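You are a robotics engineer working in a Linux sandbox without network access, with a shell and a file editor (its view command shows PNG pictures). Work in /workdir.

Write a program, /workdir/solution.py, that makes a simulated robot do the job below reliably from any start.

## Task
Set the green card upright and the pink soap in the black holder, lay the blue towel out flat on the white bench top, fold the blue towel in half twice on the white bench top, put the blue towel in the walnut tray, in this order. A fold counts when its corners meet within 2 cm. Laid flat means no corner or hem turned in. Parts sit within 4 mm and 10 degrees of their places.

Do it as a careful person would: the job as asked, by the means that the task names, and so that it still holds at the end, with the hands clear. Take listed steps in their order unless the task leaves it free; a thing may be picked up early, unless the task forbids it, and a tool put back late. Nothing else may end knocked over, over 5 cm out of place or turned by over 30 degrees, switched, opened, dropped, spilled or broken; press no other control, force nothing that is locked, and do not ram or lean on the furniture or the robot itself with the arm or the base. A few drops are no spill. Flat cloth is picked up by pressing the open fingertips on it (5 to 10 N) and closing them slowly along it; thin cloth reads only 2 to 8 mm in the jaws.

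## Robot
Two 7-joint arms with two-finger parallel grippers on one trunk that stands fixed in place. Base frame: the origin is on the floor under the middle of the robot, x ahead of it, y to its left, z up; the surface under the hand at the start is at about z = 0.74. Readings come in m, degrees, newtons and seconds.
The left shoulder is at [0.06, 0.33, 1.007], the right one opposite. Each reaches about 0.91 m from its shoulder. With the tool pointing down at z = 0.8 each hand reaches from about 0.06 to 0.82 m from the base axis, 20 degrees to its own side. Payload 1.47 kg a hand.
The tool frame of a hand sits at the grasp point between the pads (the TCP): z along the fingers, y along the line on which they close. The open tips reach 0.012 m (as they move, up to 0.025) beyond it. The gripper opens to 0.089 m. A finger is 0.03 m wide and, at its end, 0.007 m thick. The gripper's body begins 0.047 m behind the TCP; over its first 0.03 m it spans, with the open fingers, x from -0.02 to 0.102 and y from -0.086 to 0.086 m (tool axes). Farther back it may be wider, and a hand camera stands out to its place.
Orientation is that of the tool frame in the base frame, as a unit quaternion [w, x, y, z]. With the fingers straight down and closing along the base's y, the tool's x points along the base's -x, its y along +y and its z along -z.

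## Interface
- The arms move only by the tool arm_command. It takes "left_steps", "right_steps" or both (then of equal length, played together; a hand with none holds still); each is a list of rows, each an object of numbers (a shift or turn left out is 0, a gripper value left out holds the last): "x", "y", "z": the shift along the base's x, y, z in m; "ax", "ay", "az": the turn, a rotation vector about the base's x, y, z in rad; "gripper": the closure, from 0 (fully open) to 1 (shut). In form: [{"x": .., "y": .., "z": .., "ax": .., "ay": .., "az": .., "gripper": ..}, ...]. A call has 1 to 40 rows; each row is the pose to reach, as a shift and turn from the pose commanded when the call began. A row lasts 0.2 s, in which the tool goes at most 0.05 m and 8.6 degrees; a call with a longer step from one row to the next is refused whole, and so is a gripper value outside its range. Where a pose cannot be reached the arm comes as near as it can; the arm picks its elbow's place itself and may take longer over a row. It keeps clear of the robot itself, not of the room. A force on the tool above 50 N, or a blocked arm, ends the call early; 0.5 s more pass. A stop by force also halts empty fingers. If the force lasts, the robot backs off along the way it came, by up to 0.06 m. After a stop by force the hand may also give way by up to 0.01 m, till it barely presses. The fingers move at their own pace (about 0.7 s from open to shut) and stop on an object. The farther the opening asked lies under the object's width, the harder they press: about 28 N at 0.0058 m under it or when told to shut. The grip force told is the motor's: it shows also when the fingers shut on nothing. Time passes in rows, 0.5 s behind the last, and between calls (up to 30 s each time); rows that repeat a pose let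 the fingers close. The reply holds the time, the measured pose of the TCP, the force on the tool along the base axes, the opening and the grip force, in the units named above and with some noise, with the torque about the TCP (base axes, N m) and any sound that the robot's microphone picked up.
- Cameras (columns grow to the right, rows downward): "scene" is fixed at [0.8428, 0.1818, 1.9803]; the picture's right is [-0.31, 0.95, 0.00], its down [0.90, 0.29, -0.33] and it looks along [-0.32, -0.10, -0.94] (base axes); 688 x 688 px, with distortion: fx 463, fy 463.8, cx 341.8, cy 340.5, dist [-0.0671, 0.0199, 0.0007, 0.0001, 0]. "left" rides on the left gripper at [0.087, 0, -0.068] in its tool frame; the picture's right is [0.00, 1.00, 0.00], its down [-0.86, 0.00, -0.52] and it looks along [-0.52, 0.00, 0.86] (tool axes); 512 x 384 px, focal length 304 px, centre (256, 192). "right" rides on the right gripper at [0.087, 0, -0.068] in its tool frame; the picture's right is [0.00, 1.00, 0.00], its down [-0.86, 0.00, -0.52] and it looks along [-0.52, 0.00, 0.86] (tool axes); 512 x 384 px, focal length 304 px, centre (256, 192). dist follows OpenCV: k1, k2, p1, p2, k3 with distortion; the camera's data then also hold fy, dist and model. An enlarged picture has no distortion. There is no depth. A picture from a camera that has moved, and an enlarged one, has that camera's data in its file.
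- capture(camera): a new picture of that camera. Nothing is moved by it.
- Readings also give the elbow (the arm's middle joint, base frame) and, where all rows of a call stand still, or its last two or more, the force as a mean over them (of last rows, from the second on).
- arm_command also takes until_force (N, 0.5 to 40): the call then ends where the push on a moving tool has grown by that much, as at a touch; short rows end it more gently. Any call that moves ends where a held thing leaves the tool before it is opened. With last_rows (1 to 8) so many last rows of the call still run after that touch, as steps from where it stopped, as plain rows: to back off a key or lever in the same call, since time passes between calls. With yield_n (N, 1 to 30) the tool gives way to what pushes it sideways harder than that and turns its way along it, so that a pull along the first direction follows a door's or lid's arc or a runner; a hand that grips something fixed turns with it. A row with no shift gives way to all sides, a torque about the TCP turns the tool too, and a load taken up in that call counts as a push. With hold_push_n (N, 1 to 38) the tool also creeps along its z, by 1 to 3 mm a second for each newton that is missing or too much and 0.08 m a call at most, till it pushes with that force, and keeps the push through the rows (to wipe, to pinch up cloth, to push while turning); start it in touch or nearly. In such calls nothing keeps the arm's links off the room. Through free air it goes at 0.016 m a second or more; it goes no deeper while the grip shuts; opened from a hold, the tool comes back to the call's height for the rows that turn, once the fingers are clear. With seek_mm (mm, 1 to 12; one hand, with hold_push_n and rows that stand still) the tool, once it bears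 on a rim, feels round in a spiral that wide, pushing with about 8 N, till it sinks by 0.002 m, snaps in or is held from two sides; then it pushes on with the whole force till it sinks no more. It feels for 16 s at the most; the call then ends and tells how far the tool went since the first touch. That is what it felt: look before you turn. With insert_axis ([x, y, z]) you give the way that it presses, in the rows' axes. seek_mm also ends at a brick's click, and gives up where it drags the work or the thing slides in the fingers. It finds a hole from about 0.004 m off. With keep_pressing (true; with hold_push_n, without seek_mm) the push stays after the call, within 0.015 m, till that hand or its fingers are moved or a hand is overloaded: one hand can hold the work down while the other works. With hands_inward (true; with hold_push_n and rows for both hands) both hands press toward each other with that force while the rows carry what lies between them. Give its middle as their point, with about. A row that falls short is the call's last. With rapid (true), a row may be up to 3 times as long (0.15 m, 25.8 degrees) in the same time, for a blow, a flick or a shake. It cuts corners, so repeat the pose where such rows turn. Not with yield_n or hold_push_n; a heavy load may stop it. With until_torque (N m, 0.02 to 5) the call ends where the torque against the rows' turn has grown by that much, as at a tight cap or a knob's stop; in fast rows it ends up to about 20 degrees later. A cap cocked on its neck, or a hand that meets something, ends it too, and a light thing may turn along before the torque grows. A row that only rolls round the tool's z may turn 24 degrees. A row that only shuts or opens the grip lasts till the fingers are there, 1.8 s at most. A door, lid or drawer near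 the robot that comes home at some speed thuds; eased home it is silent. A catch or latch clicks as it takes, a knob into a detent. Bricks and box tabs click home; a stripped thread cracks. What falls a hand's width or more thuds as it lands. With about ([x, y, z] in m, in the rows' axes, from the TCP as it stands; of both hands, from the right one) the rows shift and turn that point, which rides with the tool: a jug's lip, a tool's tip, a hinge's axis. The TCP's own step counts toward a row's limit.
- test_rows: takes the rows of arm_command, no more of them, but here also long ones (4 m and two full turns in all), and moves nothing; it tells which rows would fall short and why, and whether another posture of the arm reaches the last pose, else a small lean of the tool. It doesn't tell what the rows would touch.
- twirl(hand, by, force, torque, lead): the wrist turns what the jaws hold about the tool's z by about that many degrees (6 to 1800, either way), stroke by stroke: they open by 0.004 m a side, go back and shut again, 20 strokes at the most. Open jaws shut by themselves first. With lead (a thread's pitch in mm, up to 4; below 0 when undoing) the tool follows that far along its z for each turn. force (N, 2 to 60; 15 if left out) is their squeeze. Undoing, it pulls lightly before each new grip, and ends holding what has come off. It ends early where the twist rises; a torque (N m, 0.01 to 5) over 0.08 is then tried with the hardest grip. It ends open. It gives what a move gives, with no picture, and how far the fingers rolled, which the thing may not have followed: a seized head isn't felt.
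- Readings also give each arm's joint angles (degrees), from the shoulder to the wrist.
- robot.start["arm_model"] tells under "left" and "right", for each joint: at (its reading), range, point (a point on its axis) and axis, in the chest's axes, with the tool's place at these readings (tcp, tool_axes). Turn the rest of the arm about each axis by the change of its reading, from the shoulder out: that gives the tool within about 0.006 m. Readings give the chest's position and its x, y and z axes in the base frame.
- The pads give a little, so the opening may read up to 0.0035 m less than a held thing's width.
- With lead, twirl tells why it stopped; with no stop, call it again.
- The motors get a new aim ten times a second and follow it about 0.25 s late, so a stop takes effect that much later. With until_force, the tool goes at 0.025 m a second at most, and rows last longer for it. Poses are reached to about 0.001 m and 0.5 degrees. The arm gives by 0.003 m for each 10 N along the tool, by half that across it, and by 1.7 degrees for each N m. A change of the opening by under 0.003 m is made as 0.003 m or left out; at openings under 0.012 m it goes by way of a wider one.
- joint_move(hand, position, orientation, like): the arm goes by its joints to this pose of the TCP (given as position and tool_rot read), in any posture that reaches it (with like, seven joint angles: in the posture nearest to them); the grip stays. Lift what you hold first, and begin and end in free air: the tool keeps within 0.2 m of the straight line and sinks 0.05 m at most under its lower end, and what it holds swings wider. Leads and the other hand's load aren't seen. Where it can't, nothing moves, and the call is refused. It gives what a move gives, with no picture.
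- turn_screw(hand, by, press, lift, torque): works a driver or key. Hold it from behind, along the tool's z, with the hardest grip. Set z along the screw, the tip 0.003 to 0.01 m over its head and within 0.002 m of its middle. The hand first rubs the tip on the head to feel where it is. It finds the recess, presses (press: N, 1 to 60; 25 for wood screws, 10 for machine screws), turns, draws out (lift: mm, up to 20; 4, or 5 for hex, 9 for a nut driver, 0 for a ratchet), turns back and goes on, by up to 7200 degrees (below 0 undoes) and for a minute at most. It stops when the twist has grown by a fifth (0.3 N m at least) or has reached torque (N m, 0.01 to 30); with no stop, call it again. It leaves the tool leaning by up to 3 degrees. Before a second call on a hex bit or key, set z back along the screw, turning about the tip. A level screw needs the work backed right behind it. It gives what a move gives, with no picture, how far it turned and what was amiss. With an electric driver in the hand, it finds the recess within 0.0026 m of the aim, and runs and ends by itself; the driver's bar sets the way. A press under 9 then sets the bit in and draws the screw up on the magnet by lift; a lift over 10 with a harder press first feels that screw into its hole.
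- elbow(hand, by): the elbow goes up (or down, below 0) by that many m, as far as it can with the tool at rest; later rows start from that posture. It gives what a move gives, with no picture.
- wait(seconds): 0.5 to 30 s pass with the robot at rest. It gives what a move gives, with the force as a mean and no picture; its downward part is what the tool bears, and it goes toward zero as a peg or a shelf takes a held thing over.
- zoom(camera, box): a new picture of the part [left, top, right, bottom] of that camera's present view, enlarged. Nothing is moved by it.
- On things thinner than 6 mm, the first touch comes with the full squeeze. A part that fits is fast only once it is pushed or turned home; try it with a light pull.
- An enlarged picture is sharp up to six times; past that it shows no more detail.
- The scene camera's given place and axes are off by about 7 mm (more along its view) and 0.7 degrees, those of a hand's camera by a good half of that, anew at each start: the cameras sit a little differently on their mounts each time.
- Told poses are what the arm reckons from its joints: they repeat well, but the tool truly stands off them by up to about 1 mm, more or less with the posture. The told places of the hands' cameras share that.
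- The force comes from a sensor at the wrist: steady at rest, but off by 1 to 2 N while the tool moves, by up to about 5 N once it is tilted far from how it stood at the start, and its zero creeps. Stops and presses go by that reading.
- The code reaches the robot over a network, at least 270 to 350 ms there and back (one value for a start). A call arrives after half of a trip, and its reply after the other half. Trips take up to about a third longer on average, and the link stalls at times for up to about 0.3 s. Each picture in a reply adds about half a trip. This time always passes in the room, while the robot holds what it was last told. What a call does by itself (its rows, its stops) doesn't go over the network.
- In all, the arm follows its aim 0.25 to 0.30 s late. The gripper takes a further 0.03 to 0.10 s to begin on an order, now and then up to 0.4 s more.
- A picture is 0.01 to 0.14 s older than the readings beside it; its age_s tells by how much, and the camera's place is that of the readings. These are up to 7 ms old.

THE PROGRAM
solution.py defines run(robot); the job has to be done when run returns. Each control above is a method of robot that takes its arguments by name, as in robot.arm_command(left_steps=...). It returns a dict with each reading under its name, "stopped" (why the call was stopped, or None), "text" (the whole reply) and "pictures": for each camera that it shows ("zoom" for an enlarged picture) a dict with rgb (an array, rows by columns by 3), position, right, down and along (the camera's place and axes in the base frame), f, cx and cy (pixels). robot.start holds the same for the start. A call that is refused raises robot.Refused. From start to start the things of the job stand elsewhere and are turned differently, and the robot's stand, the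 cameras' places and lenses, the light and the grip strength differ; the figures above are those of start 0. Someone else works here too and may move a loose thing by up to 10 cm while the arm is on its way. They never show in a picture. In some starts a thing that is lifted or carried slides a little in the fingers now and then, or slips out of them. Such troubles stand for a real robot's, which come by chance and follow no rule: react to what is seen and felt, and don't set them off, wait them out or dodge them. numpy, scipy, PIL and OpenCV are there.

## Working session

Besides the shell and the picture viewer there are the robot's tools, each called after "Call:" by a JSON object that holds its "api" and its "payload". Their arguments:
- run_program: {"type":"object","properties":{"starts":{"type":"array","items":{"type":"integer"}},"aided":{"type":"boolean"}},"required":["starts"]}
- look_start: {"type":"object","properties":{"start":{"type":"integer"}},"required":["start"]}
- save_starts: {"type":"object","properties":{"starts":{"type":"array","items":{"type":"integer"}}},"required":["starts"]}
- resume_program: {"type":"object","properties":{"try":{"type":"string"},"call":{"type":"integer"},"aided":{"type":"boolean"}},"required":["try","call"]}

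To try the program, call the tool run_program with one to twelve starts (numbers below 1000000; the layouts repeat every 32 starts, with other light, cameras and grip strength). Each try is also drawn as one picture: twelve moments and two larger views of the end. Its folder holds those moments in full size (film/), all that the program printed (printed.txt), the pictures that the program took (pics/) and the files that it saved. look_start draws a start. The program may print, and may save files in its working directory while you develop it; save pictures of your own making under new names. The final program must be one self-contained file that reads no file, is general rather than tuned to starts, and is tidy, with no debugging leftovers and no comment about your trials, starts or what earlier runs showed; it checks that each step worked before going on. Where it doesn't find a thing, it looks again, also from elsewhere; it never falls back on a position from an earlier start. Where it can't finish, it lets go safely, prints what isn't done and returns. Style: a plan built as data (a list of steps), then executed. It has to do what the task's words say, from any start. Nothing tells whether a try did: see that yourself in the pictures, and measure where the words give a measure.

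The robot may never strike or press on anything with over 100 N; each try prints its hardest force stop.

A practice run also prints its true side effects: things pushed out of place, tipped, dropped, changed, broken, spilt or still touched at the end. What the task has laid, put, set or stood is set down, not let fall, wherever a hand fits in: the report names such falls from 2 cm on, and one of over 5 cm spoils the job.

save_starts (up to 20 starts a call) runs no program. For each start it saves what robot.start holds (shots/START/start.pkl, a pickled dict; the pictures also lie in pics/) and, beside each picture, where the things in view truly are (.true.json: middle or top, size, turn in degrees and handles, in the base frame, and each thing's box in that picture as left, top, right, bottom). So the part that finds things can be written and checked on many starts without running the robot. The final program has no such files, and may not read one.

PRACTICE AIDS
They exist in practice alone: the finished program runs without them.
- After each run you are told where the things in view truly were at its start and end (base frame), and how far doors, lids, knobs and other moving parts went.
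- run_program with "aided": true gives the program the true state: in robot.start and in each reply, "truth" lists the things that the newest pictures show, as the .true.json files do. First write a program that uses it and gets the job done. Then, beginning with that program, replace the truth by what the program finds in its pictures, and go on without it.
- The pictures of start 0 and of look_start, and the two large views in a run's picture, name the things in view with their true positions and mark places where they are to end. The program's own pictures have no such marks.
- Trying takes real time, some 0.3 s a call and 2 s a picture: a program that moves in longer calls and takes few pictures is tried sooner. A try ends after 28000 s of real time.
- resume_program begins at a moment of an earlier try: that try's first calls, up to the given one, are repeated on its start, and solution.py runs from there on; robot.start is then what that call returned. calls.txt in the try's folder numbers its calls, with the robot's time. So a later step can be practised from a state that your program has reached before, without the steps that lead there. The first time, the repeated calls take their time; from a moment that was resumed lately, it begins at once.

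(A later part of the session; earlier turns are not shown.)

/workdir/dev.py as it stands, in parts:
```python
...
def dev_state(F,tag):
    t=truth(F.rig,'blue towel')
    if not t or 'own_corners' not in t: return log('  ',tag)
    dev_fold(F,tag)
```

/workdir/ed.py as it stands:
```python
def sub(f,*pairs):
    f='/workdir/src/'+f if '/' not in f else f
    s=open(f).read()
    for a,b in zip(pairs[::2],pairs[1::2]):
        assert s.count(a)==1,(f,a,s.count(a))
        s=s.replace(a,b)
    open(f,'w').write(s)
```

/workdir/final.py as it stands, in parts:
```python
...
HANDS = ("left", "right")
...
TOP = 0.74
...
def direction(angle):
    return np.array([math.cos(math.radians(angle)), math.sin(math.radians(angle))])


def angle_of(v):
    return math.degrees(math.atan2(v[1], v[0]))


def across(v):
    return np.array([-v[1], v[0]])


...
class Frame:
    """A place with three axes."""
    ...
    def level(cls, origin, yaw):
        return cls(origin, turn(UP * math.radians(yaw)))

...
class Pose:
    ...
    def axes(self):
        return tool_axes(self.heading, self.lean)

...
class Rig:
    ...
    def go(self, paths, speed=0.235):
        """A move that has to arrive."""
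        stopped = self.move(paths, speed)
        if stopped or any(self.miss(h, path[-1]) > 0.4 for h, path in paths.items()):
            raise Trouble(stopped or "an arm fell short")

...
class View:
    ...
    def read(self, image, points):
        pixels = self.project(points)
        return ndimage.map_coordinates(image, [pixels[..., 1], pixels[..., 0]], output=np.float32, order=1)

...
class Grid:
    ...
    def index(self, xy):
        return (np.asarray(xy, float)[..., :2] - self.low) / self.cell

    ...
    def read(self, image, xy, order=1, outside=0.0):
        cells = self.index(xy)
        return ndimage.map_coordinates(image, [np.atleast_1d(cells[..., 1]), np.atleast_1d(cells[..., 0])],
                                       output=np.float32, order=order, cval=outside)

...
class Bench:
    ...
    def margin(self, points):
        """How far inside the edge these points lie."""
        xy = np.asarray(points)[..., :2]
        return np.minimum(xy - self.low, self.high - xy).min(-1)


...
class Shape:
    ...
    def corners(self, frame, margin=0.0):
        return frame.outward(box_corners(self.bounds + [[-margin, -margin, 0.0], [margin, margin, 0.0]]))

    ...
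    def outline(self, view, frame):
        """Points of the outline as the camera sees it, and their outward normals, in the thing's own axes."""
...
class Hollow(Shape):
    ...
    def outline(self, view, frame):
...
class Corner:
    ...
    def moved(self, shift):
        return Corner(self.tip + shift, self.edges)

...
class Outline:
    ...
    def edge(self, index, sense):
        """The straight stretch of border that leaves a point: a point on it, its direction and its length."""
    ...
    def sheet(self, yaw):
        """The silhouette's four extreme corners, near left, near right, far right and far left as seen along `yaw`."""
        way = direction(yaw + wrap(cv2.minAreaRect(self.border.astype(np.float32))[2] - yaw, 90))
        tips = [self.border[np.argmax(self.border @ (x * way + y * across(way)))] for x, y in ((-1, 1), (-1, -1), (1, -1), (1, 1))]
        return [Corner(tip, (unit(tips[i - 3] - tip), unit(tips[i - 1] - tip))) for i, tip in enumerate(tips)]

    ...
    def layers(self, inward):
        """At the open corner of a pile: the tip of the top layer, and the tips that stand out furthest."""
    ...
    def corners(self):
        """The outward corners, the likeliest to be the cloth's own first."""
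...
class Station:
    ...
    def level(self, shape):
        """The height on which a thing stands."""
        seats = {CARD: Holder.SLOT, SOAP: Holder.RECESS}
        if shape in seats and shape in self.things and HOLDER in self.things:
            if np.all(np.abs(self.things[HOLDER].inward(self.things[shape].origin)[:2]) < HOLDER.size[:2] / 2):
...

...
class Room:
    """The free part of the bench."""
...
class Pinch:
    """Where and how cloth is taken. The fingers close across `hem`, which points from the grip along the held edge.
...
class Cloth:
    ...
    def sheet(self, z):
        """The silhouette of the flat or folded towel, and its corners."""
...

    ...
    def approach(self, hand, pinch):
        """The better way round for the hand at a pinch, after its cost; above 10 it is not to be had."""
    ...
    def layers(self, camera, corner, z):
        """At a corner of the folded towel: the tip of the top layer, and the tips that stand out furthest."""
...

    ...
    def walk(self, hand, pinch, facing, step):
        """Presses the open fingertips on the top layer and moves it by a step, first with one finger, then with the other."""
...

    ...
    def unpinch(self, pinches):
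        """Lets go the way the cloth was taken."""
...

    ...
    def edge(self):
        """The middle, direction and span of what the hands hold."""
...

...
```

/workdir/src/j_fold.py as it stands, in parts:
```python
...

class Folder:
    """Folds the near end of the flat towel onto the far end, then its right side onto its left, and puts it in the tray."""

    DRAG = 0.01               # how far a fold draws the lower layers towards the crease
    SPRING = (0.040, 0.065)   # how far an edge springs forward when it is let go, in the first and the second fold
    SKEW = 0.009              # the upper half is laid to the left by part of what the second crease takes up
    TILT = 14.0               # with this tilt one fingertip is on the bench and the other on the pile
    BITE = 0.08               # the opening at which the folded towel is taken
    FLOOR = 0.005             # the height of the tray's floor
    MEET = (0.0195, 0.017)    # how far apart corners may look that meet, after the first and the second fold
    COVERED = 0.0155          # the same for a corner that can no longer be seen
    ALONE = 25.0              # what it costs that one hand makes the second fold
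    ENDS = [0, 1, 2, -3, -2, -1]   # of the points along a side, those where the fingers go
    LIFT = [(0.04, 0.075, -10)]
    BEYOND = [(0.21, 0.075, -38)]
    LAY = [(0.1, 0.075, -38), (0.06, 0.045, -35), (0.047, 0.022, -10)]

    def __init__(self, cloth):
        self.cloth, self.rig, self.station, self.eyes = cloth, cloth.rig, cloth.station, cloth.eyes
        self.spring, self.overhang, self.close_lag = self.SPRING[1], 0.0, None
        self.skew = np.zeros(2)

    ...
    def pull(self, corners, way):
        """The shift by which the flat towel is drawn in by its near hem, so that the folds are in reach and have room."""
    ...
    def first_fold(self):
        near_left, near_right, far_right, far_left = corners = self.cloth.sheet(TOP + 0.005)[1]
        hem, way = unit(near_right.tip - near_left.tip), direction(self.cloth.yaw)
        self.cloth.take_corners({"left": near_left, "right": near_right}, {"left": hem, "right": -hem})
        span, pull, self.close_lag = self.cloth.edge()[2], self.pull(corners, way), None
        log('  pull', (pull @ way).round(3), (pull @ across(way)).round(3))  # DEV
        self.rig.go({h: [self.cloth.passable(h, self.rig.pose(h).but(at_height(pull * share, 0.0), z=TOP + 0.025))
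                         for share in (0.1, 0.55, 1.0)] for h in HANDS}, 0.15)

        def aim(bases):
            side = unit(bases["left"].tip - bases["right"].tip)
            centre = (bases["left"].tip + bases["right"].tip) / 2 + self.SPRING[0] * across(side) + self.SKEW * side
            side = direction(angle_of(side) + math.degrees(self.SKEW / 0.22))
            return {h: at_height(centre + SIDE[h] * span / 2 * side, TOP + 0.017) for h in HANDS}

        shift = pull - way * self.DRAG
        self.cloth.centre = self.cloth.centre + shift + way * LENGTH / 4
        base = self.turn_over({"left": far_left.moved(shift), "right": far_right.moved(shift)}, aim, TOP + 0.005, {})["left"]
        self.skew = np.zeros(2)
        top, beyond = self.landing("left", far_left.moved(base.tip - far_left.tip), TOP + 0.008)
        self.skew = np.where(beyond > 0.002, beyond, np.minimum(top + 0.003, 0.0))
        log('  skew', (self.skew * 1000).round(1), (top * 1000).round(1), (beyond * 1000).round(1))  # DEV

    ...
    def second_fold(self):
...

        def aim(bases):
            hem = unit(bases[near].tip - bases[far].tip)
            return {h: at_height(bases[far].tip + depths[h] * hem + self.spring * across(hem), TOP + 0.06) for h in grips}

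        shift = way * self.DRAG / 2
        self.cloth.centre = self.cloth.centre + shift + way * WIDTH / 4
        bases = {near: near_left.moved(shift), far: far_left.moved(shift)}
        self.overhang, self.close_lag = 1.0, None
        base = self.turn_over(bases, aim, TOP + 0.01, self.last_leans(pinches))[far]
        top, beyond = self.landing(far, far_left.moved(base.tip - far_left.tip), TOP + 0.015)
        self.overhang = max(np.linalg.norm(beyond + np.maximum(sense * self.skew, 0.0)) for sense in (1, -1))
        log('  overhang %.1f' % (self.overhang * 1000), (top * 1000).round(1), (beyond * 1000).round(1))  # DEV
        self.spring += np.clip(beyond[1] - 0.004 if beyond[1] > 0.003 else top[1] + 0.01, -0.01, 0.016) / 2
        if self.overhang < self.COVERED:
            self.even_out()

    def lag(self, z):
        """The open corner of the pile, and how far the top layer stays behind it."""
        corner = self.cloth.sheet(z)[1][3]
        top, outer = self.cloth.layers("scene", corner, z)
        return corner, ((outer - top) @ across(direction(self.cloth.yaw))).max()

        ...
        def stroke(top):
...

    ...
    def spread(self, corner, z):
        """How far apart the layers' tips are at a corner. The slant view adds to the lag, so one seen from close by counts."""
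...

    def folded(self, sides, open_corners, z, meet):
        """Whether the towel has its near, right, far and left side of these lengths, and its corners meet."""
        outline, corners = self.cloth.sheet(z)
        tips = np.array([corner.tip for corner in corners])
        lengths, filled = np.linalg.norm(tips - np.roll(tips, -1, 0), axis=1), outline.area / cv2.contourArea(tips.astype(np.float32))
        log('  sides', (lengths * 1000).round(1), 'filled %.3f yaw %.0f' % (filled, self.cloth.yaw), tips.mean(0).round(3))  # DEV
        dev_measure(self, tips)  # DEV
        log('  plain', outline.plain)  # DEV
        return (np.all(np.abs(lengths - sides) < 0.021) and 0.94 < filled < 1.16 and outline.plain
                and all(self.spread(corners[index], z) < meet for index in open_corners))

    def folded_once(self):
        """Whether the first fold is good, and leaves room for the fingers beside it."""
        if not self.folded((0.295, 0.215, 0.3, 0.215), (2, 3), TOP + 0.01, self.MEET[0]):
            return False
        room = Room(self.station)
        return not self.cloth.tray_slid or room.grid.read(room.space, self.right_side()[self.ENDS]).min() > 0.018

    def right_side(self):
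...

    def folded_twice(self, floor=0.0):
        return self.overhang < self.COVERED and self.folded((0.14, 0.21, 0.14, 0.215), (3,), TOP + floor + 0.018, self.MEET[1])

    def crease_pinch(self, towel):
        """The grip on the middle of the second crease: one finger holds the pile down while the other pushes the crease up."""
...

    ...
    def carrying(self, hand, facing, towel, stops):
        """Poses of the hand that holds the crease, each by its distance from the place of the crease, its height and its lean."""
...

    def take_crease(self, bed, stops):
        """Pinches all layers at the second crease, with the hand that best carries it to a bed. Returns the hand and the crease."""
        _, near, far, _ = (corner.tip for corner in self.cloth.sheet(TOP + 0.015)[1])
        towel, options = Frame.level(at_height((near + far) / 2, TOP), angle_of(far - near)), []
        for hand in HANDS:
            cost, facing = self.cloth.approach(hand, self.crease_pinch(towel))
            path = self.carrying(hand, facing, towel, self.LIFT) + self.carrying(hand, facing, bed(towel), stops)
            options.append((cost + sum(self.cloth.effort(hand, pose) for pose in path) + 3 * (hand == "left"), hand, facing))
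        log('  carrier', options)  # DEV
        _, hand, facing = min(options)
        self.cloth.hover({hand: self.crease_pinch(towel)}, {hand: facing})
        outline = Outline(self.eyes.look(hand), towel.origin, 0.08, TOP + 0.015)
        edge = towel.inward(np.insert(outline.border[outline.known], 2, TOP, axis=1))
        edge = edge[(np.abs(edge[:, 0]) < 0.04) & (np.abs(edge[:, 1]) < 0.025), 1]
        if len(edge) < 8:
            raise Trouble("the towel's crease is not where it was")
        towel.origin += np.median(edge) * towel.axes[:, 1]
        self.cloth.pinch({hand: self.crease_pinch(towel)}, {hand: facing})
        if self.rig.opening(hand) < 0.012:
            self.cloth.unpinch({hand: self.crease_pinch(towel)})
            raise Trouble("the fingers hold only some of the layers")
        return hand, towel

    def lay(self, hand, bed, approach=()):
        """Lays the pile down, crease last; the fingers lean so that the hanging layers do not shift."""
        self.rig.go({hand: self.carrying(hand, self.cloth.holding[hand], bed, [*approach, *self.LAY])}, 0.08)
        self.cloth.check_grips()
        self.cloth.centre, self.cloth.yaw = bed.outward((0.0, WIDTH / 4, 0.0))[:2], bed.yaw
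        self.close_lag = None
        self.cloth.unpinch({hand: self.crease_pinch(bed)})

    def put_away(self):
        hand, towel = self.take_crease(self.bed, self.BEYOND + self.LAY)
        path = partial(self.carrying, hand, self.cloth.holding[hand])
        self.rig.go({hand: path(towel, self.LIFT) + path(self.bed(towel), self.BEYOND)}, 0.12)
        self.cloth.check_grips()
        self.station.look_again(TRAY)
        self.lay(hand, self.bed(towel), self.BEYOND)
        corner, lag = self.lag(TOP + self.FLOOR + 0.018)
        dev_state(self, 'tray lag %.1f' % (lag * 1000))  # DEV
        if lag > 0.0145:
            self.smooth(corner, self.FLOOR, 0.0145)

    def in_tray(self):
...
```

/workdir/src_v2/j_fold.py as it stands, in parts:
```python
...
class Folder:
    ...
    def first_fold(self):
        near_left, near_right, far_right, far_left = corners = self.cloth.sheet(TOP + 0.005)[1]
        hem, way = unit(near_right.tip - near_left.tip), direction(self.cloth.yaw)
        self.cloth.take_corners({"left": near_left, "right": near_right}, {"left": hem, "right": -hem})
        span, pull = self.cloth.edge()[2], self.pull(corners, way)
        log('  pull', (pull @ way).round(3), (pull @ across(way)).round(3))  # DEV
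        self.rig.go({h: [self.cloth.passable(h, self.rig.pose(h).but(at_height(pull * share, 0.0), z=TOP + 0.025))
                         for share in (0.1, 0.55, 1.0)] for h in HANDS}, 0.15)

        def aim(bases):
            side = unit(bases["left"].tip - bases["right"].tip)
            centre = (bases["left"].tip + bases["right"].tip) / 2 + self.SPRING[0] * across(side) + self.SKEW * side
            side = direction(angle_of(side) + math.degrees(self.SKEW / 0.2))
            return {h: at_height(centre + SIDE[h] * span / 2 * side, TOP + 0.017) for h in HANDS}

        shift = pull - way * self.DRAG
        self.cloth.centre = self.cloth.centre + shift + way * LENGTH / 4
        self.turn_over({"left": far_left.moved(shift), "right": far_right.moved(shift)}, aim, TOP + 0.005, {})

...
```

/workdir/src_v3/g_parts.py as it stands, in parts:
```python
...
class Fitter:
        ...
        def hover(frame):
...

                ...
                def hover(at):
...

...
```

```bash
cd /workdir && cp -r src src_v4 && cat > e1.py <<'EOF'
from ed import sub
s=open('src/j_fold.py').read()
a=s.index('    def lag(self, z):'); b=s.index('    def folded(self, sides')
new='''    def stroke(self, top, floor):
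        """Where the open fingertips bear on the top layer, whose tip is given."""
        along = direction(self.cloth.yaw)
        return Pinch(top - 0.027 * along - 0.034 * across(along), -along, 0.042, 4.0, height=floor + 0.018)

    def inspect(self, floor, corner=None):
        """Looks at the pile's open corner from close by: how far its tips are apart, and how far the top one stays behind."""
        corner, way = corner or self.cloth.sheet(TOP + floor + 0.018)[1][3], across(direction(self.cloth.yaw))
        _, facing, hand = min((*self.cloth.approach(h, self.stroke(corner.tip, floor)), h) for h in HANDS)
        self.gap = 1.0
        self.cloth.hover({hand: self.stroke(corner.tip - 0.01 * way, floor)}, {hand: facing})
        top, outer = self.cloth.layers(hand, corner, TOP + floor + 0.018)
        self.gap = distance_matrix([top, *outer], outer).max()
        return Tips(corner.moved(outer[1] - corner.tip), top, ((outer - top) @ way).max(), hand, facing)

    def smooth(self, tips, floor, enough):
        """Walks the top layer out to the open corner with two fingertips, in strokes, till it follows no further."""
        for _ in range(4):
            if tips.lag < enough:
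                break
            step = min(tips.lag - 0.003, 0.016) * across(direction(self.cloth.yaw))
            self.cloth.walk(tips.hand, self.stroke(tips.top, floor), tips.facing, step)
            last, tips = tips, self.inspect(floor, tips.corner)
            if tips.lag > last.lag - 0.0015:
                break
        return tips

    def even_out(self):
        """Lets the top layer catch up: strokes it, and lifts the pile by its crease to lay it down again a little aside."""
        def aside(towel):
            return towel @ Frame.level((0.0, -0.065, 0.0), 0)

        tips = self.inspect(0.0)
        if tips.lag > 0.022:
            tips = self.smooth(tips, 0.0, 0.018)
        for limit in (0.0145, 0.0155, 0.0165):
            if not limit < self.gap < 0.027:
                return
            room, path = Room(self.station), self.right_side() - 0.085 * across(direction(self.cloth.yaw))
            if min(room.grid.read(room.space, path).min(), room.bench.margin(path).min()) < 0.025:
                self.smooth(self.inspect(0.0), 0.0, 0.0135)
                return
            hand, towel = self.take_crease(aside, self.LAY)
            self.rig.go({hand: self.carrying(hand, self.cloth.holding[hand], towel, self.LIFT)}, 0.12)
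            self.lay(hand, aside(towel))
            self.inspect(0.0)

'''
s=s[:a]+new+s[b:]
open('src/j_fold.py','w').write(s)
sub('j_fold.py',
'''class Folder:''','''class Tips(NamedTuple):
    """The open corner of the pile, as a hand that hovers over it sees it."""

    corner: Corner
    top: np.ndarray
    lag: float
    hand: str
    facing: float


class Folder:''',
'''    SKEW = 0.009              # the upper half is laid to the left by part of what the second crease takes up
''','',
'''    MEET = (0.0195, 0.017)    # how far apart corners may look that meet, after the first and the second fold
    COVERED = 0.0155          # the same for a corner that can no longer be seen
''','''    MEET = (0.0195, 0.0175)   # how far apart corners may look that meet, after the first and the second fold
    COVERED = 0.013           # the same for a corner that can no longer be seen
''',
'''        self.spring, self.overhang, self.close_lag = self.SPRING[1], 0.0, None
        self.skew = np.zeros(2)''','''        self.spring, self.skew, self.overhang, self.gap = self.SPRING[1], np.zeros(2), 0.0, 1.0''',
'''        span, pull, self.close_lag = self.cloth.edge()[2], self.pull(corners, way), None''','''        span, pull = self.cloth.edge()[2], self.pull(corners, way)''',
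''' + self.SPRING[0] * across(side) + self.SKEW * side
            side = direction(angle_of(side) + math.degrees(self.SKEW / 0.22))
''',''' + self.SPRING[0] * across(side)
''',
'''        self.overhang, self.close_lag = 1.0, None
''','''        self.overhang = 1.0
''',
'''        self.overhang = max(np.linalg.norm(beyond + np.maximum(sense * self.skew, 0.0)) for sense in (1, -1))
''','''        self.overhang = np.linalg.norm(np.maximum(beyond + np.abs(self.skew) - (0.008, 0.002), 0.0))
''',
'''    def folded(self, sides, open_corners, z, meet):
        """Whether the towel has its near, right, far and left side of these lengths, and its corners meet."""''',
'''    def shaped(self, sides, z):
        """The corners of a towel with a plain top and with its near, right, far and left side of these lengths, else None."""''',
'''        return (np.all(np.abs(lengths - sides) < 0.021) and 0.94 < filled < 1.16 and outline.plain
                and all(self.spread(corners[index], z) < meet for index in open_corners))
''','''        return corners if np.all(np.abs(lengths - sides) < 0.021) and 0.94 < filled < 1.16 and outline.plain else None
''',
'''        if not self.folded((0.295, 0.215, 0.3, 0.215), (2, 3), TOP + 0.01, self.MEET[0]):
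            return False
        room = Room(self.station)
''','''        corners = self.shaped((0.295, 0.215, 0.3, 0.215), TOP + 0.01)
        if not corners:
            return False
        for corner in corners[2:]:
            top, outer = self.cloth.layers("scene", corner, TOP + 0.01)
            if distance_matrix([top, *outer], outer).max() > self.MEET[0]:
                return False
        room = Room(self.station)
''',
'''        return self.overhang < self.COVERED and self.folded((0.14, 0.21, 0.14, 0.215), (3,), TOP + floor + 0.018, self.MEET[1])
''','''        if self.overhang > self.COVERED or not self.shaped((0.14, 0.21, 0.14, 0.215), TOP + floor + 0.018):
            return False
        if self.gap == 1.0:
            self.inspect(floor)
        return self.gap < self.MEET[1]
''',
'''        self.close_lag = None
        self.cloth.unpinch({hand: self.crease_pinch(bed)})''','''        self.cloth.unpinch({hand: self.crease_pinch(bed)})''',
'''        towel.origin += np.median(edge) * towel.axes[:, 1]
''','''        towel.origin += np.median(edge) * towel.axes[:, 1]
        self.gap = 1.0
''',
'''        corner, lag = self.lag(TOP + self.FLOOR + 0.018)
        dev_state(self, 'tray lag %.1f' % (lag * 1000))  # DEV
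        if lag > 0.0145:
            self.smooth(corner, self.FLOOR, 0.0145)
''','''        self.smooth(self.inspect(self.FLOOR), self.FLOOR, 0.015)
''')
EOF
python3 e1.py && sed -i 's/self.gap = 1.0$/self.gap = None/; s/if self.gap == 1.0:/if self.gap is None:/; s/np.zeros(2), 0.0, 1.0$/np.zeros(2), 0.0, None/; s/        self.overhang = 1.0$/        self.overhang, self.gap = 1.0, None/' src/j_fold.py && grep -n "gap" src/j_fold.py && python3 build.py && python3 chk.py; cat src/g_parts.py
```

```text
33:        self.spring, self.skew, self.overhang, self.gap = self.SPRING[1], np.zeros(2), 0.0, None
135:                     + 600 * max(0.035 - min(self.rig.gap(stage, False) for stage in stages), 0)
136:                     + 40 * max(-min(self.rig.gap(stage) for stage in stages), 0))
165:        self.overhang, self.gap = 1.0, None
183:        self.gap = None
186:        self.gap = distance_matrix([top, *outer], outer).max()
210:            if not limit < self.gap < 0.027:
250:        if self.gap is None:
252:        return self.gap < self.MEET[1]
287:        self.gap = None
2309 lines
undefined set()
unused []
unused stores {'_'} set()
longest 143


# ---------------------------------------------------------------- the card and the soap

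class Part:
    """A thing that goes into the holder, and how it is handled."""

    def __init__(self, shape, seat, sink, leeway, grasp_height, turns, spare, slant):
        self.shape, self.seat, self.sink, self.leeway = shape, seat, sink, leeway
        self.grasp_height, self.turns, self.spare, self.slant = grasp_height, turns, spare, slant

    def width(self, turn_by):
        return self.shape.size[0 if turn_by % 180 else 1]


CARD_PART = Part(CARD, Holder.SLOT, sink=0.014, leeway=(0.0025, 0.004, 0.004), grasp_height=0.039,
                 turns=(0, 180), spare=0.02, slant=4.5)
SOAP_PART = Part(SOAP, Holder.RECESS, sink=0.0055, leeway=(0.004, 0.007, 0.006), grasp_height=0.0035,
                 turns=(90, 270, 0, 180), spare=0.013, slant=30.0)


class Fitter:
    """Sets parts into the holder."""

    def __init__(self, station):
        self.station, self.rig, self.eyes = station, station.rig, station.eyes
        self.trued, self.depth_error = set(), 0.0
        self.taken_from, self.off_middle = None, 0.0

    def choose_hand(self, part):
        if self.station.held:
            return next(iter(self.station.held))
        places = [self.station.where(shape).outward(UP * part.grasp_height) for shape in (part.shape, HOLDER)]
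        return min(HANDS, key=lambda h: max(self.rig.chain[h].overreach(place, np.zeros(2)) for place in places))

    def awkwardness(self, hand, pose, opening, obstacles):
        roll = abs(self.rig.roll(hand, pose))
        return roll / 180 + 5 * (roll > 170) + 1000 * max(0.0, 0.006 - pose.clearance(obstacles, opening))

    def grasp(self, hand, part, frame):
        """The best pose in which to take a part, and by how much it is turned against the part."""
        obstacles = self.station.obstacles([part.shape]) if part.shape is SOAP else []
        options = []
        for turn_by in part.turns:
            opening = part.width(turn_by) + part.spare
            pose = Pose(frame.outward(UP * part.grasp_height), frame.yaw + turn_by, opening=opening)
            line = direction(pose.heading)
            slant = np.clip(self.rig.leaning(hand, pose).lean @ across(line), -part.slant, part.slant)
            pose = self.rig.leaning(hand, pose.but(lean=slant * across(line), opening=opening), line)
            uneven = opening * abs(pose.axes[2, 1])
            cost = self.awkwardness(hand, pose, opening, obstacles) + 2 * (turn_by not in part.turns[:2]) + 500 * uneven
            options.append((cost, turn_by, pose.but(UP * max(0.0, uneven / 2 - 0.003), opening=opening)))
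        return min(options, key=lambda option: option[:2])[1:]

    def take(self, hand, part, lift=0.03):
        """Grips and lifts a part. Returns whether this grasp will do for setting it in."""
        def hover(frame):
            height = max(frame.origin[2] + part.shape.size[2] + 0.03, TOP + 0.09)
            return self.grasp(hand, part, frame)[1].but(z=height, opening=0.075)

        frame = self.station.home_in(hand, part.shape, hover)
        (turn_by, pose), unloaded = self.grasp(hand, part, frame), self.rig.force(hand)[2]
        above = pose.but(z=frame.origin[2] + part.shape.size[2] + 0.008, opening=pose.opening)
        self.rig.go({hand: self.rig.route(hand, above.but(z=self.rig.position(hand)[2], opening=pose.opening), 0) + [above]}, 0.12)
        if self.rig.move({hand: [pose]}, 0.025, until_force=6):
            raise Trouble(f"the fingers met something beside the {part.shape.name}")
        self.rig.play({hand: [pose.but(opening=part.width(turn_by) + gap) for gap in (0.009, 0.005)]
                       + [pose.but(opening=max(0.0, part.width(turn_by) - 0.008))] * 3})
        upright = Pose(UP * (pose.position[2] - frame.origin[2]), turn_by,
                       (pose.lean @ direction(pose.heading)) * direction(turn_by))
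        self.station.held[hand], self.depth_error = (part.shape, upright.tool.inverse()), 0.0
        self.taken_from = part, frame
        self.measure_grip(hand, part)
        if part.shape is SOAP:
            self.depth_error = self.station.held[hand][1].origin[2] - upright.tool.inverse().origin[2]
            self.station.held[hand] = part.shape, upright.tool.inverse()
        self.rig.go({hand: [pose.but(UP * min(lift, 0.016))] + [self.rig.leaning(hand, pose.but(UP * lift))] * 3}, 0.06)
        log('  load', part.shape.name, round(unloaded - self.rig.force(hand)[2], 1), 'lean', pose.lean.round(), hand)  # DEV
        if unloaded - self.rig.force(hand)[2] > 1.5 and part.shape is CARD:
            self.press(hand, pose, 3.5)
            self.release(hand, part, frame)
            raise Trouble("the card does not come free of what it stands in")
        del self.station.things[part.shape]
        return turn_by in part.turns[:2]

    def lose(self, hand, part):
        """Opens the empty fingers and takes them up."""
        del self.station.held[hand]
        self.station.things.pop(part.shape, None)
        self.rig.grip({hand: part.width(0) + part.spare})
        self.rig.rise([hand], TOP + 0.11)
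        raise Trouble(f"the {part.shape.name} is not in the hand")

    def measure_grip(self, hand, part):
        """Sees anew how a part sits between the fingers."""
        if self.rig.opening(hand) < min(part.shape.size[:2]) - 0.005:
            self.lose(hand, part)
        tool = self.rig.tool(hand)
        expected = tool @ self.station.held[hand][1]
        view = self.eyes.look(hand, part.shape.corners(expected, 0.012))
        if part.shape is SOAP:
            view.clear[:] = 1
        frame, share = part.shape.fit(view, expected, part.shape.colour(view), (0.004, 0.004, 0.002, 0.02, 0.02, 0.005))
        log('in hand', share, (tool.inverse() @ frame).origin * 1000, np.degrees(turn_vector(expected.axes.T @ frame.axes)))  # DEV
        if not np.any(part.shape.colour(view) > 0.5):
            self.lose(hand, part)
        if share < 0.3:
            raise Trouble(f"the {part.shape.name} does not sit well in the hand")
        self.station.held[hand] = part.shape, Frame(-UP * self.depth_error, np.eye(3)) @ tool.inverse() @ frame

    def holding_at(self, hand, frame):
        """The pose of the hand that puts the held part there."""
        return Pose.of(frame @ self.station.held[hand][1].inverse())

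    def seat(self, hand, part, holder):
        """The held part's frame in its seat, the way round that suits the hand."""
        def cost(frame):
            pose = self.holding_at(hand, frame)
            return self.awkwardness(hand, pose, 0.0, []) + 2 * (part.shape is SOAP and direction(pose.heading) @ holder.axes[:2, 1] > 0)

        return min((holder @ Frame.level(part.seat, yaw) for yaw in (0, 180)), key=cost)

    def press(self, hand, pose, force):
        """Goes slowly to just under a pose, or till the push has grown by that force. Returns how far above the pose it ends."""
        self.rig.move({hand: [pose.but(UP * -0.002)]}, 0.008, until_force=force)
        log('lowered', force, (self.rig.position(hand) - pose.position) * 1000, self.rig.force(hand), str(self.rig.state['stopped'])[:20])  # DEV
        return self.rig.position(hand)[2] - pose.position[2]

    def lower(self, hand, pose, height):
        """Lowers a held part, gently from that height above a pose on. Returns how far above the pose it ends."""
        now, start = self.rig.pose(hand), pose.but(UP * height)
        top = max(now.position[2], start.position[2])
        self.rig.go({hand: [now.but(z=top), start.but(z=top), start, start]}, 0.08)
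        self.rig.go({hand: [start]})
        return self.press(hand, pose, 3.5)

    def insert_card(self, hand, seat):
        """Feels for the slot with one corner of the tilted card, then rights the card into it. Returns whether it went home."""
        def pose(end, y, z, tilt=8.0):
            corner = np.array([end * CARD.size[0] / 2, 0.0, 0.0])
            pivot = Frame(corner + (0.0, y, z), turn((0.0, math.radians(end * tilt), 0.0)))
            return self.holding_at(hand, seat @ pivot @ Frame.level(-corner, 0))

        def strain(end):
            return self.rig.chain[hand].overreach(pose(end, 0.0, 0.0).position, pose(end, 0.0, 0.0).lean)

        near, sink = np.sign(self.station.held[hand][1].axes[0, 0]), CARD_PART.sink
        end = min((near, -near), key=strain)
        rim = sink + self.lower(hand, pose(end, 0.005, sink - 0.002), 0.02) - 0.002
        for y in 0.0008 * np.array([0, 1, -1, 2, -2, 3, -3, 4, -4]):
            if self.lower(hand, pose(end, y, rim - 0.005), 0.008) < 0.001:
                return any(self.press(hand, pose(end, y, rim - sink, 0.0), force) < 0.003 for force in (3.5, 9.0))
        return False

    def insert_soap(self, hand, seat):
        """Tries round the seat; where the soap's rounded edge is already past the rim, a push takes it home. Returns whether."""
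        for offset in [(0, 0), (1, 0), (-1, 0), (0, 1), (0, -1), (1, 1), (-1, -1), (1, -1), (-1, 1)]:
            pose = self.holding_at(hand, seat @ Frame.level(at_height(offset, 0.0) * 0.0016, 0))
            left = self.lower(hand, pose, SOAP_PART.sink + 0.004)
            if left < 0.002 or left < SOAP_PART.sink and self.press(hand, pose, 10.0) < 0.003:
                return True
        return False

    def release(self, hand, part, frame):
        pose, width = self.rig.pose(hand), self.rig.opening(hand)
        self.rig.play({hand: [pose.but(opening=width + share * part.spare) for share in (0.3, 0.6, 1.0, 1.0)]})
        del self.station.held[hand]
        self.station.things[part.shape] = frame
        self.rig.go({hand: [self.rig.leaning(hand, pose.but(z=TOP + 0.11))]}, 0.12)

    def set_down(self, hand, part, frame):
        pose = self.holding_at(hand, frame)
        self.rig.travel({hand: pose.but(UP * 0.03)}, TOP + 0.13)
        self.lower(hand, pose, part.sink + 0.001)
        self.release(hand, part, frame)

    def set_aside(self, hand, part):
        """Puts a held part down where the hand can take it from any side."""
        yaw = (self.rig.tool(hand) @ self.station.held[hand][1]).yaw
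        self.set_down(hand, part, Frame.level(at_height(self.station.free_spots(hand, 0.1)[0], TOP), yaw))

    def put_back(self):
        """Returns a part that is still in a hand to where it was taken."""
        for hand in list(self.station.held):
            self.set_down(hand, *self.taken_from)

    def true_up(self, hand):
        """Corrects the hand camera's distance from the fingertips by what two opposite views of the holder disagree in."""
        line = unit(Eyes.FINGERTIPS.mean(0) - self.eyes.mount[hand].origin)
        for _ in range(3):
            places, drifts = [], []
            for roll in (-80, 80) if self.rig.roll(hand, self.rig.pose(hand)) < 0 else (80, -80):
                def hover(at):
                    heading = self.rig.chain[hand].azimuth(at.origin) + roll
                    return self.rig.leaning(hand, Pose(at_height(at.origin, TOP + 0.11), heading, opening=MAX_OPENING))

                places.append(self.station.home_in(hand, HOLDER, hover).outward(Holder.RECESS))
                ray, shift = places[-1] - self.station.last_view.position, self.rig.tool(hand).axes @ line
                drifts.append(shift - ray * shift[2] / ray[2])
            gap, drift = places[1] - places[0], drifts[0] - drifts[1]
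            distance = gap @ drift / (drift @ drift)
            log('true up', distance * 1000, (distance * drift - gap) * 1000)  # DEV
            if abs(distance) < 0.012 and np.linalg.norm(distance * drift - gap) < 0.004:
                self.eyes.offset[hand] = self.eyes.offset[hand] + distance * line
                self.trued.add(hand)
                return

    def slide_card(self, hand):
        """Shifts the card along the slot by as much as it was seen to be off."""
        seat = self.station.things[HOLDER] @ Frame.level(Holder.SLOT, 0)
        error, self.off_middle = self.off_middle * seat.axes[:, 0], 0.0
        self.take(hand, CARD_PART, lift=0.004)
        self.lower(hand, self.rig.pose(hand).but(-error - UP * 0.004), 0.004)
        self.release(hand, CARD_PART, seat)

    def place(self, part):
        if any(load is not part.shape for load, _ in self.station.held.values()):
            self.put_back()
        hand = self.choose_hand(part)
        if hand not in self.station.held:
            if hand not in self.trued:
                self.true_up(hand)
            if part.shape is CARD and self.in_holder(part):
                return self.slide_card(hand)
            if not self.take(hand, part):
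                self.set_aside(hand, part)
                self.take(hand, part)
        insert = self.insert_card if part.shape is CARD else self.insert_soap
        for _ in range(2):
            holder = self.station.home_in(hand, HOLDER, lambda at: self.holding_at(hand, self.seat(hand, part, at)).but(z=TOP + 0.1))
            self.measure_grip(hand, part)
            dev_parts(self, hand, part, holder)  # DEV
            seat = self.seat(hand, part, holder)
            if insert(hand, seat):
                return self.release(hand, part, seat)
            self.rig.go({hand: [self.rig.pose(hand).but(z=TOP + 0.1)]}, 0.08)
        raise Trouble(f"the {part.shape.name} does not go into the holder")

    def in_holder(self, part):
        return self.station.level(part.shape) == TOP + part.seat[2]

    def seated(self, part):
        """Whether a hand's camera shows the part in its seat."""
        station, hand = self.station, self.choose_hand(part)
        if station.held or not self.in_holder(part):
            return False

        def hover(holder):
            poses = [Pose(at_height(holder.outward(part.seat), TOP + 0.125), holder.yaw + turn_by, opening=MAX_OPENING)
                     for turn_by in (-90, -65, -115)]
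            return self.rig.leaning(hand, next(p for p in poses if abs(self.rig.roll(hand, p)) < 168))

        seat = station.home_in(hand, HOLDER, hover) @ Frame.level(part.seat, 0)
        view = self.eyes.look(hand, part.shape.corners(seat, 0.02))
        shape, play = (SLOTTED_CARD, 0.02) if part.shape is CARD else (SUNK_SOAP, 0.003)
        frame, share = shape.fit(view, seat, shape.colour(view), (0.01, 0.003, 0.002, play, 0.03, 0.1))
        middle = seat.inward(frame.outward(UP * shape.bounds[1, 2] / 2)) - UP * shape.bounds[1, 2] / 2
        log('seated', part.shape.name, share, middle * 1000, frame.tilt, wrap(frame.yaw - seat.yaw))  # DEV
        if share < 0.5:
            del station.things[part.shape]
            return False
        station.things[part.shape] = Frame.level(at_height(frame.origin, seat.origin[2]), frame.yaw)
        self.off_middle = middle[0]
        return np.all(np.abs(middle) < part.leeway) and frame.tilt < 7.5 and abs(wrap(frame.yaw - seat.yaw)) < 7
```

```bash
cd /workdir && grep -E "flat site|pull|second fold|sides|tray gap" runs/136_start93/log.txt runs/136_start72/log.txt runs/137_start93/log.txt runs/137_start72/log.txt 2>/dev/null | cut -c1-220; grep -h "second fold" runs/13[4-7]_*/log.txt | cut -c1-150 | sort -t'(' -k2 -n | tail -30; ls shots | head -50 | tr '\n' ' '; ls t*.py | tr '\n' ' '
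```

```text
runs/136_start93/log.txt:  flat site 2.9 [ 0.65 -0.35] 15
runs/136_start93/log.txt:  tray gap 0.12814681382938037
runs/136_start93/log.txt:  flat site 3.09 [ 0.65 -0.36] 15
runs/136_start93/log.txt:  tray gap 0.11815371377905502
runs/136_start93/log.txt:  flat site 2.96 [ 0.65 -0.36] 15
runs/136_start93/log.txt:  tray gap 0.11824039201524232
runs/136_start93/log.txt:  flat site 2.97 [ 0.65 -0.36] 15
runs/136_start93/log.txt:  tray gap 0.1182120500633302
runs/136_start93/log.txt:  flat site 2.81 [ 0.64 -0.34] 10
runs/136_start93/log.txt:  tray gap 0.1565139247133348
runs/136_start93/log.txt:  flat site 2.68 [ 0.63 -0.32] 5
runs/136_start93/log.txt:  tray gap 0.19386818465936997
runs/136_start93/log.txt:  flat site 2.54 [ 0.62 -0.3 ] 0
runs/136_start93/log.txt:  tray gap 0.2083085524175418
runs/136_start93/log.txt:  pull -0.19 0.015
runs/136_start93/log.txt:  sides [292.2 218.2 293.7 216.7] filled 1.029 yaw -2 [ 0.535 -0.287]
runs/136_start93/log.txt:  tray gap 0.2246640793077062
runs/136_start93/log.txt:  second fold [(np.float64(17.1), {'right': (0.022,), 'left': (16, -40)}, {'right': 180, 'left': 180})]
runs/136_start93/log.txt:  sides [160.3 207.5 161.6 215. ] filled 1.059 yaw -9 [ 0.528 -0.358]
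runs/136_start93/log.txt:  sides [160.8 209.  161.9 215.1] filled 1.064 yaw -9 [ 0.527 -0.358]
runs/136_start93/log.txt:  flat site 2.74 [ 0.65 -0.35] 15
runs/136_start93/log.txt:  tray gap 0.1281344998750435
runs/136_start93/log.txt:  flat site 2.74 [ 0.65 -0.35] 15
runs/136_start93/log.txt:  tray gap 0.12815432249553754
runs/136_start93/log.txt:  flat site 2.74 [ 0.65 -0.35] 15
runs/136_start93/log.txt:  tray gap 0.12814456849276734
runs/136_start93/log.txt:  flat site 2.74 [ 0.65 -0.35] 15
runs/136_start93/log.txt:  tray gap 0.12817885198354917
runs/136_start72/log.txt:  flat site 0.66 [ 0.6  -0.07] -15
runs/136_start72/log.txt:  tray gap 0.0050337467910250705
runs/136_start72/log.txt:  pull -0.03 -0.007
runs/136_start72/log.txt:  sides [286.6 222.8 291.8 209.4] filled 1.031 yaw -13 [ 0.706 -0.079]
runs/136_start72/log.txt:  tray gap 0.02106541461782733
runs/136_start72/log.txt:  second fold [(np.float64(16.2), {'right': (0.022,), 'left': (16, 0)}, {'right': 180, 'left': 180})]
runs/136_start72/log.txt:  sides [140.2 205.9 146.6 214.4] filled 1.063 yaw -37 [ 0.688 -0.142]
runs/136_start72/log.txt:  sides [140.3 206.9 147.1 217.9] filled 1.062 yaw -37 [ 0.69  -0.142]
runs/136_start72/log.txt:  flat site 0.61 [ 0.62 -0.08] -5
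runs/136_start72/log.txt:  tray gap 0.0
runs/136_start72/log.txt:  flat site 0.61 [ 0.62 -0.08] -5
runs/136_start72/log.txt:  tray gap 0.0
runs/136_start72/log.txt:  flat site 0.61 [ 0.62 -0.08] -5
runs/136_start72/log.txt:  tray gap 0.0
runs/136_start72/log.txt:  flat site 0.61 [ 0.62 -0.08] -5
runs/136_start72/log.txt:  tray gap 0.0
runs/136_start72/log.txt:  flat site 0.66 [ 0.6  -0.07] -15
runs/136_start72/log.txt:  tray gap 0.0052429369853055074
runs/136_start72/log.txt:  pull 0.0 0.0
runs/136_start72/log.txt:  sides [286.3 212.9 288.4 213.7] filled 1.050 yaw -18 [ 0.719 -0.113]
runs/136_start72/log.txt:  tray gap 0.002650621384397228
runs/136_start72/log.txt:  second fold [(np.float64(28.8), {'right': (0.045,)}, {'right': 180})]
runs/136_start72/log.txt:  sides [146.  220.7 148.4 213.7] filled 1.136 yaw -15 [ 0.745 -0.045]
runs/136_start72/log.txt:  sides [146.5 221.8 147.8 217.3] filled 1.137 yaw -15 [ 0.747 -0.045]
runs/137_start93/log.txt:  flat site 2.93 [ 0.66 -0.35] 15
runs/137_start93/log.txt:  tray gap 0.12813422258271556
runs/137_start93/log.txt:  flat site 3.16 [ 0.65 -0.36] 15
runs/137_start93/log.txt:  tray gap 0.1182371281742713
runs/137_start93/log.txt:  flat site 2.82 [ 0.65 -0.35] 15
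runs/137_start93/log.txt:  tray gap 0.12815517896772766
runs/137_start93/log.txt:  pull -0.19 0.008
runs/137_start93/log.txt:  sides [294.2 213.3 301.6 212.1] filled 1.048 yaw 16 [ 0.567 -0.365]
runs/137_start93/log.txt:  tray gap 0.13847998247954335
runs/137_start93/log.txt:  second fold [(np.float64(26.2), {'right': (0.045,)}, {'right': 180})]
runs/137_start93/log.txt:  sides [144.6 215.6 154.5 213.9] filled 1.106 yaw 17 [ 0.552 -0.292]
runs/137_start93/log.txt:  flat site 2.77 [ 0.65 -0.35] 15
runs/137_start93/log.txt:  tray gap 0.1281264940810095
runs/137_start93/log.txt:  flat site 2.77 [ 0.65 -0.35] 15
runs/137_start93/log.txt:  tray gap 0.12814061155764295
runs/137_start93/log.txt:  flat site 2.77 [ 0.65 -0.35] 15
runs/137_start93/log.txt:  tray gap 0.12821996274987824
runs/137_start93/log.txt:  flat site 3.09 [ 0.65 -0.36] 20
runs/137_start93/log.txt:  tray gap 0.10206149120500004
runs/137_start93/log.txt:  flat site 2.39 [ 0.65 -0.34] 20
runs/137_start93/log.txt:  tray gap 0.1220275711650969
runs/137_start93/log.txt:  pull -0.16 0.038
runs/137_start93/log.txt:  sides [295.1 213.  303.9 212.6] filled 1.052 yaw 23 [ 0.586 -0.342]
runs/137_start72/log.txt:  flat site 0.65 [ 0.6  -0.06] -15
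runs/137_start72/log.txt:  tray gap 0.005040854311248441
runs/137_start72/log.txt:  flat site 0.66 [ 0.6  -0.07] -15
runs/137_start72/log.txt:  tray gap 0.005123962934384191
runs/137_start72/log.txt:  flat site 1.09 [ 0.62 -0.08] -15
runs/137_start72/log.txt:  tray gap 0.0
runs/137_start72/log.txt:  flat site 0.6 [ 0.6  -0.07] -10
runs/137_start72/log.txt:  tray gap 0.005541292200423223
runs/137_start72/log.txt:  flat site 0.6 [ 0.6  -0.07] -10
runs/137_start72/log.txt:  tray gap 0.005503378775493037
runs/137_start72/log.txt:  flat site 0.6 [ 0.6  -0.07] -10
runs/137_start72/log.txt:  tray gap 0.0055025392975047525
runs/137_start72/log.txt:  flat site 0.66 [ 0.6  -0.07] -15
runs/137_start72/log.txt:  tray gap 0.004980212186261379
runs/137_start72/log.txt:  flat site 0.35 [ 0.61 -0.07] -10
runs/137_start72/log.txt:  tray gap 0.004812642413827837
runs/137_start72/log.txt:  flat site 0.39 [ 0.6  -0.07] -15
runs/137_start72/log.txt:  tray gap 0.0051967813666894125
  second fold [(np.float64(16.2), {'right': (0.022,), 'left': (16, 0)}, {'right': 180, 'left': 180})]
  second fold [(np.float64(17.1), {'right': (0.022,), 'left': (16, -40)}, {'right': 180, 'left': 180})]
  second fold [(np.float64(26.2), {'right': (0.045,)}, {'right': 180})]
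  second fold [(np.float64(28.8), {'right': (0.045,)}, {'right': 180})]
  second fold [(np.float64(3.8), {'right': (0.022,), 'left': (0, 0)}, {'right': 180, 'left': 180})]
  second fold [(np.float64(3.9), {'right': (0.022,), 'left': (0, 0)}, {'right': 180, 'left': 180})]
  second fold [(np.float64(4.1), {'right': (0.022,), 'left': (0, 0)}, {'right': 180, 'left': 180})]
  second fold [(np.float64(4.1), {'right': (0.022,), 'left': (0, 0)}, {'right': 180, 'left': 180})]
  second fold [(np.float64(4.4), {'right': (0.022,), 'left': (0, 0)}, {'right': 180, 'left': 180})]
  second fold [(np.float64(4.5), {'right': (0.022,), 'left': (0, 0)}, {'right': 180, 'left': 180})]
  second fold [(np.float64(4.6), {'right': (0.022,), 'left': (0, 0)}, {'right': 180, 'left': 180})]
  second fold [(np.float64(5.7), {'right': (0.022,), 'left': (0, 0)}, {'right': 180, 'left': 180})]
  second fold [(np.float64(5.8), {'left': (0.022,), 'right': (8, 0)}, {'left': 180, 'right': 180})]
  second fold [(np.float64(5.8), {'right': (0.022,), 'left': (0, 0)}, {'right': 180, 'left': 180})]
  second fold [(np.float64(5.9), {'right': (0.022,), 'left': (0, 0)}, {'right': 180, 'left': 180})]
  second fold [(np.float64(6.2), {'left': (0.022,), 'right': (8, 0)}, {'left': 180, 'right': 180})]
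  second fold [(np.float64(6.3), {'left': (0.022,), 'right': (8, 0)}, {'left': 180, 'right': 180})]
  second fold [(np.float64(6.7), {'right': (0.022,), 'left': (8, 0)}, {'right': 180, 'left': 180})]
  second fold [(np.float64(6.7), {'right': (0.022,), 'left': (8, 0)}, {'right': 180, 'left': 180})]
  second fold [(np.float64(6.8), {'right': (0.022,), 'left': (8, -40)}, {'right': 180, 'left': 0})]
  second fold [(np.float64(6.9), {'right': (0.022,), 'left': (0, -20)}, {'right': 180, 'left': 180})]
  second fold [(np.float64(7.9), {'left': (0.022,), 'right': (8, 0)}, {'left': 180, 'right': 180})]
  second fold [(np.float64(8.0), {'left': (0.022,), 'right': (8, 0)}, {'left': 180, 'right': 180})]
  second fold [(np.float64(8.2), {'right': (0.022,), 'left': (8, -20)}, {'right': 180, 'left': 180})]
  second fold [(np.float64(9.9), {'left': (0.022,), 'right': (0, 0)}, {'left': 180, 'right': 180})]
  second fold [(np.float64(9.9), {'left': (0.022,), 'right': (0, 0)}, {'left': 180, 'right': 180})]
  second fold [(np.float64(9.9), {'right': (0.022,), 'left': (8, -20)}, {'right': 180, 'left': 180})]
0 1 10 11 12 13 14 15 16 17 18 19 2 20 21 22 23 24 25 26 27 28 29 3 30 31 4 5 6 7 8 9 t1.py t10.py t11.py t12.py t13.py t14.py t15.py t2.py t20.py t21.py t22.py t23.py t24.py t25.py t26.py t27.py t28.py t3.py t30.py t31.py t32.py t33.py t4.py t40.py t41.py t42.py t43.py t44.py t45.py t46.py t5.py t50.py t51.py t52.py t53.py t6.py t7.py t8.py t9.py 
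```

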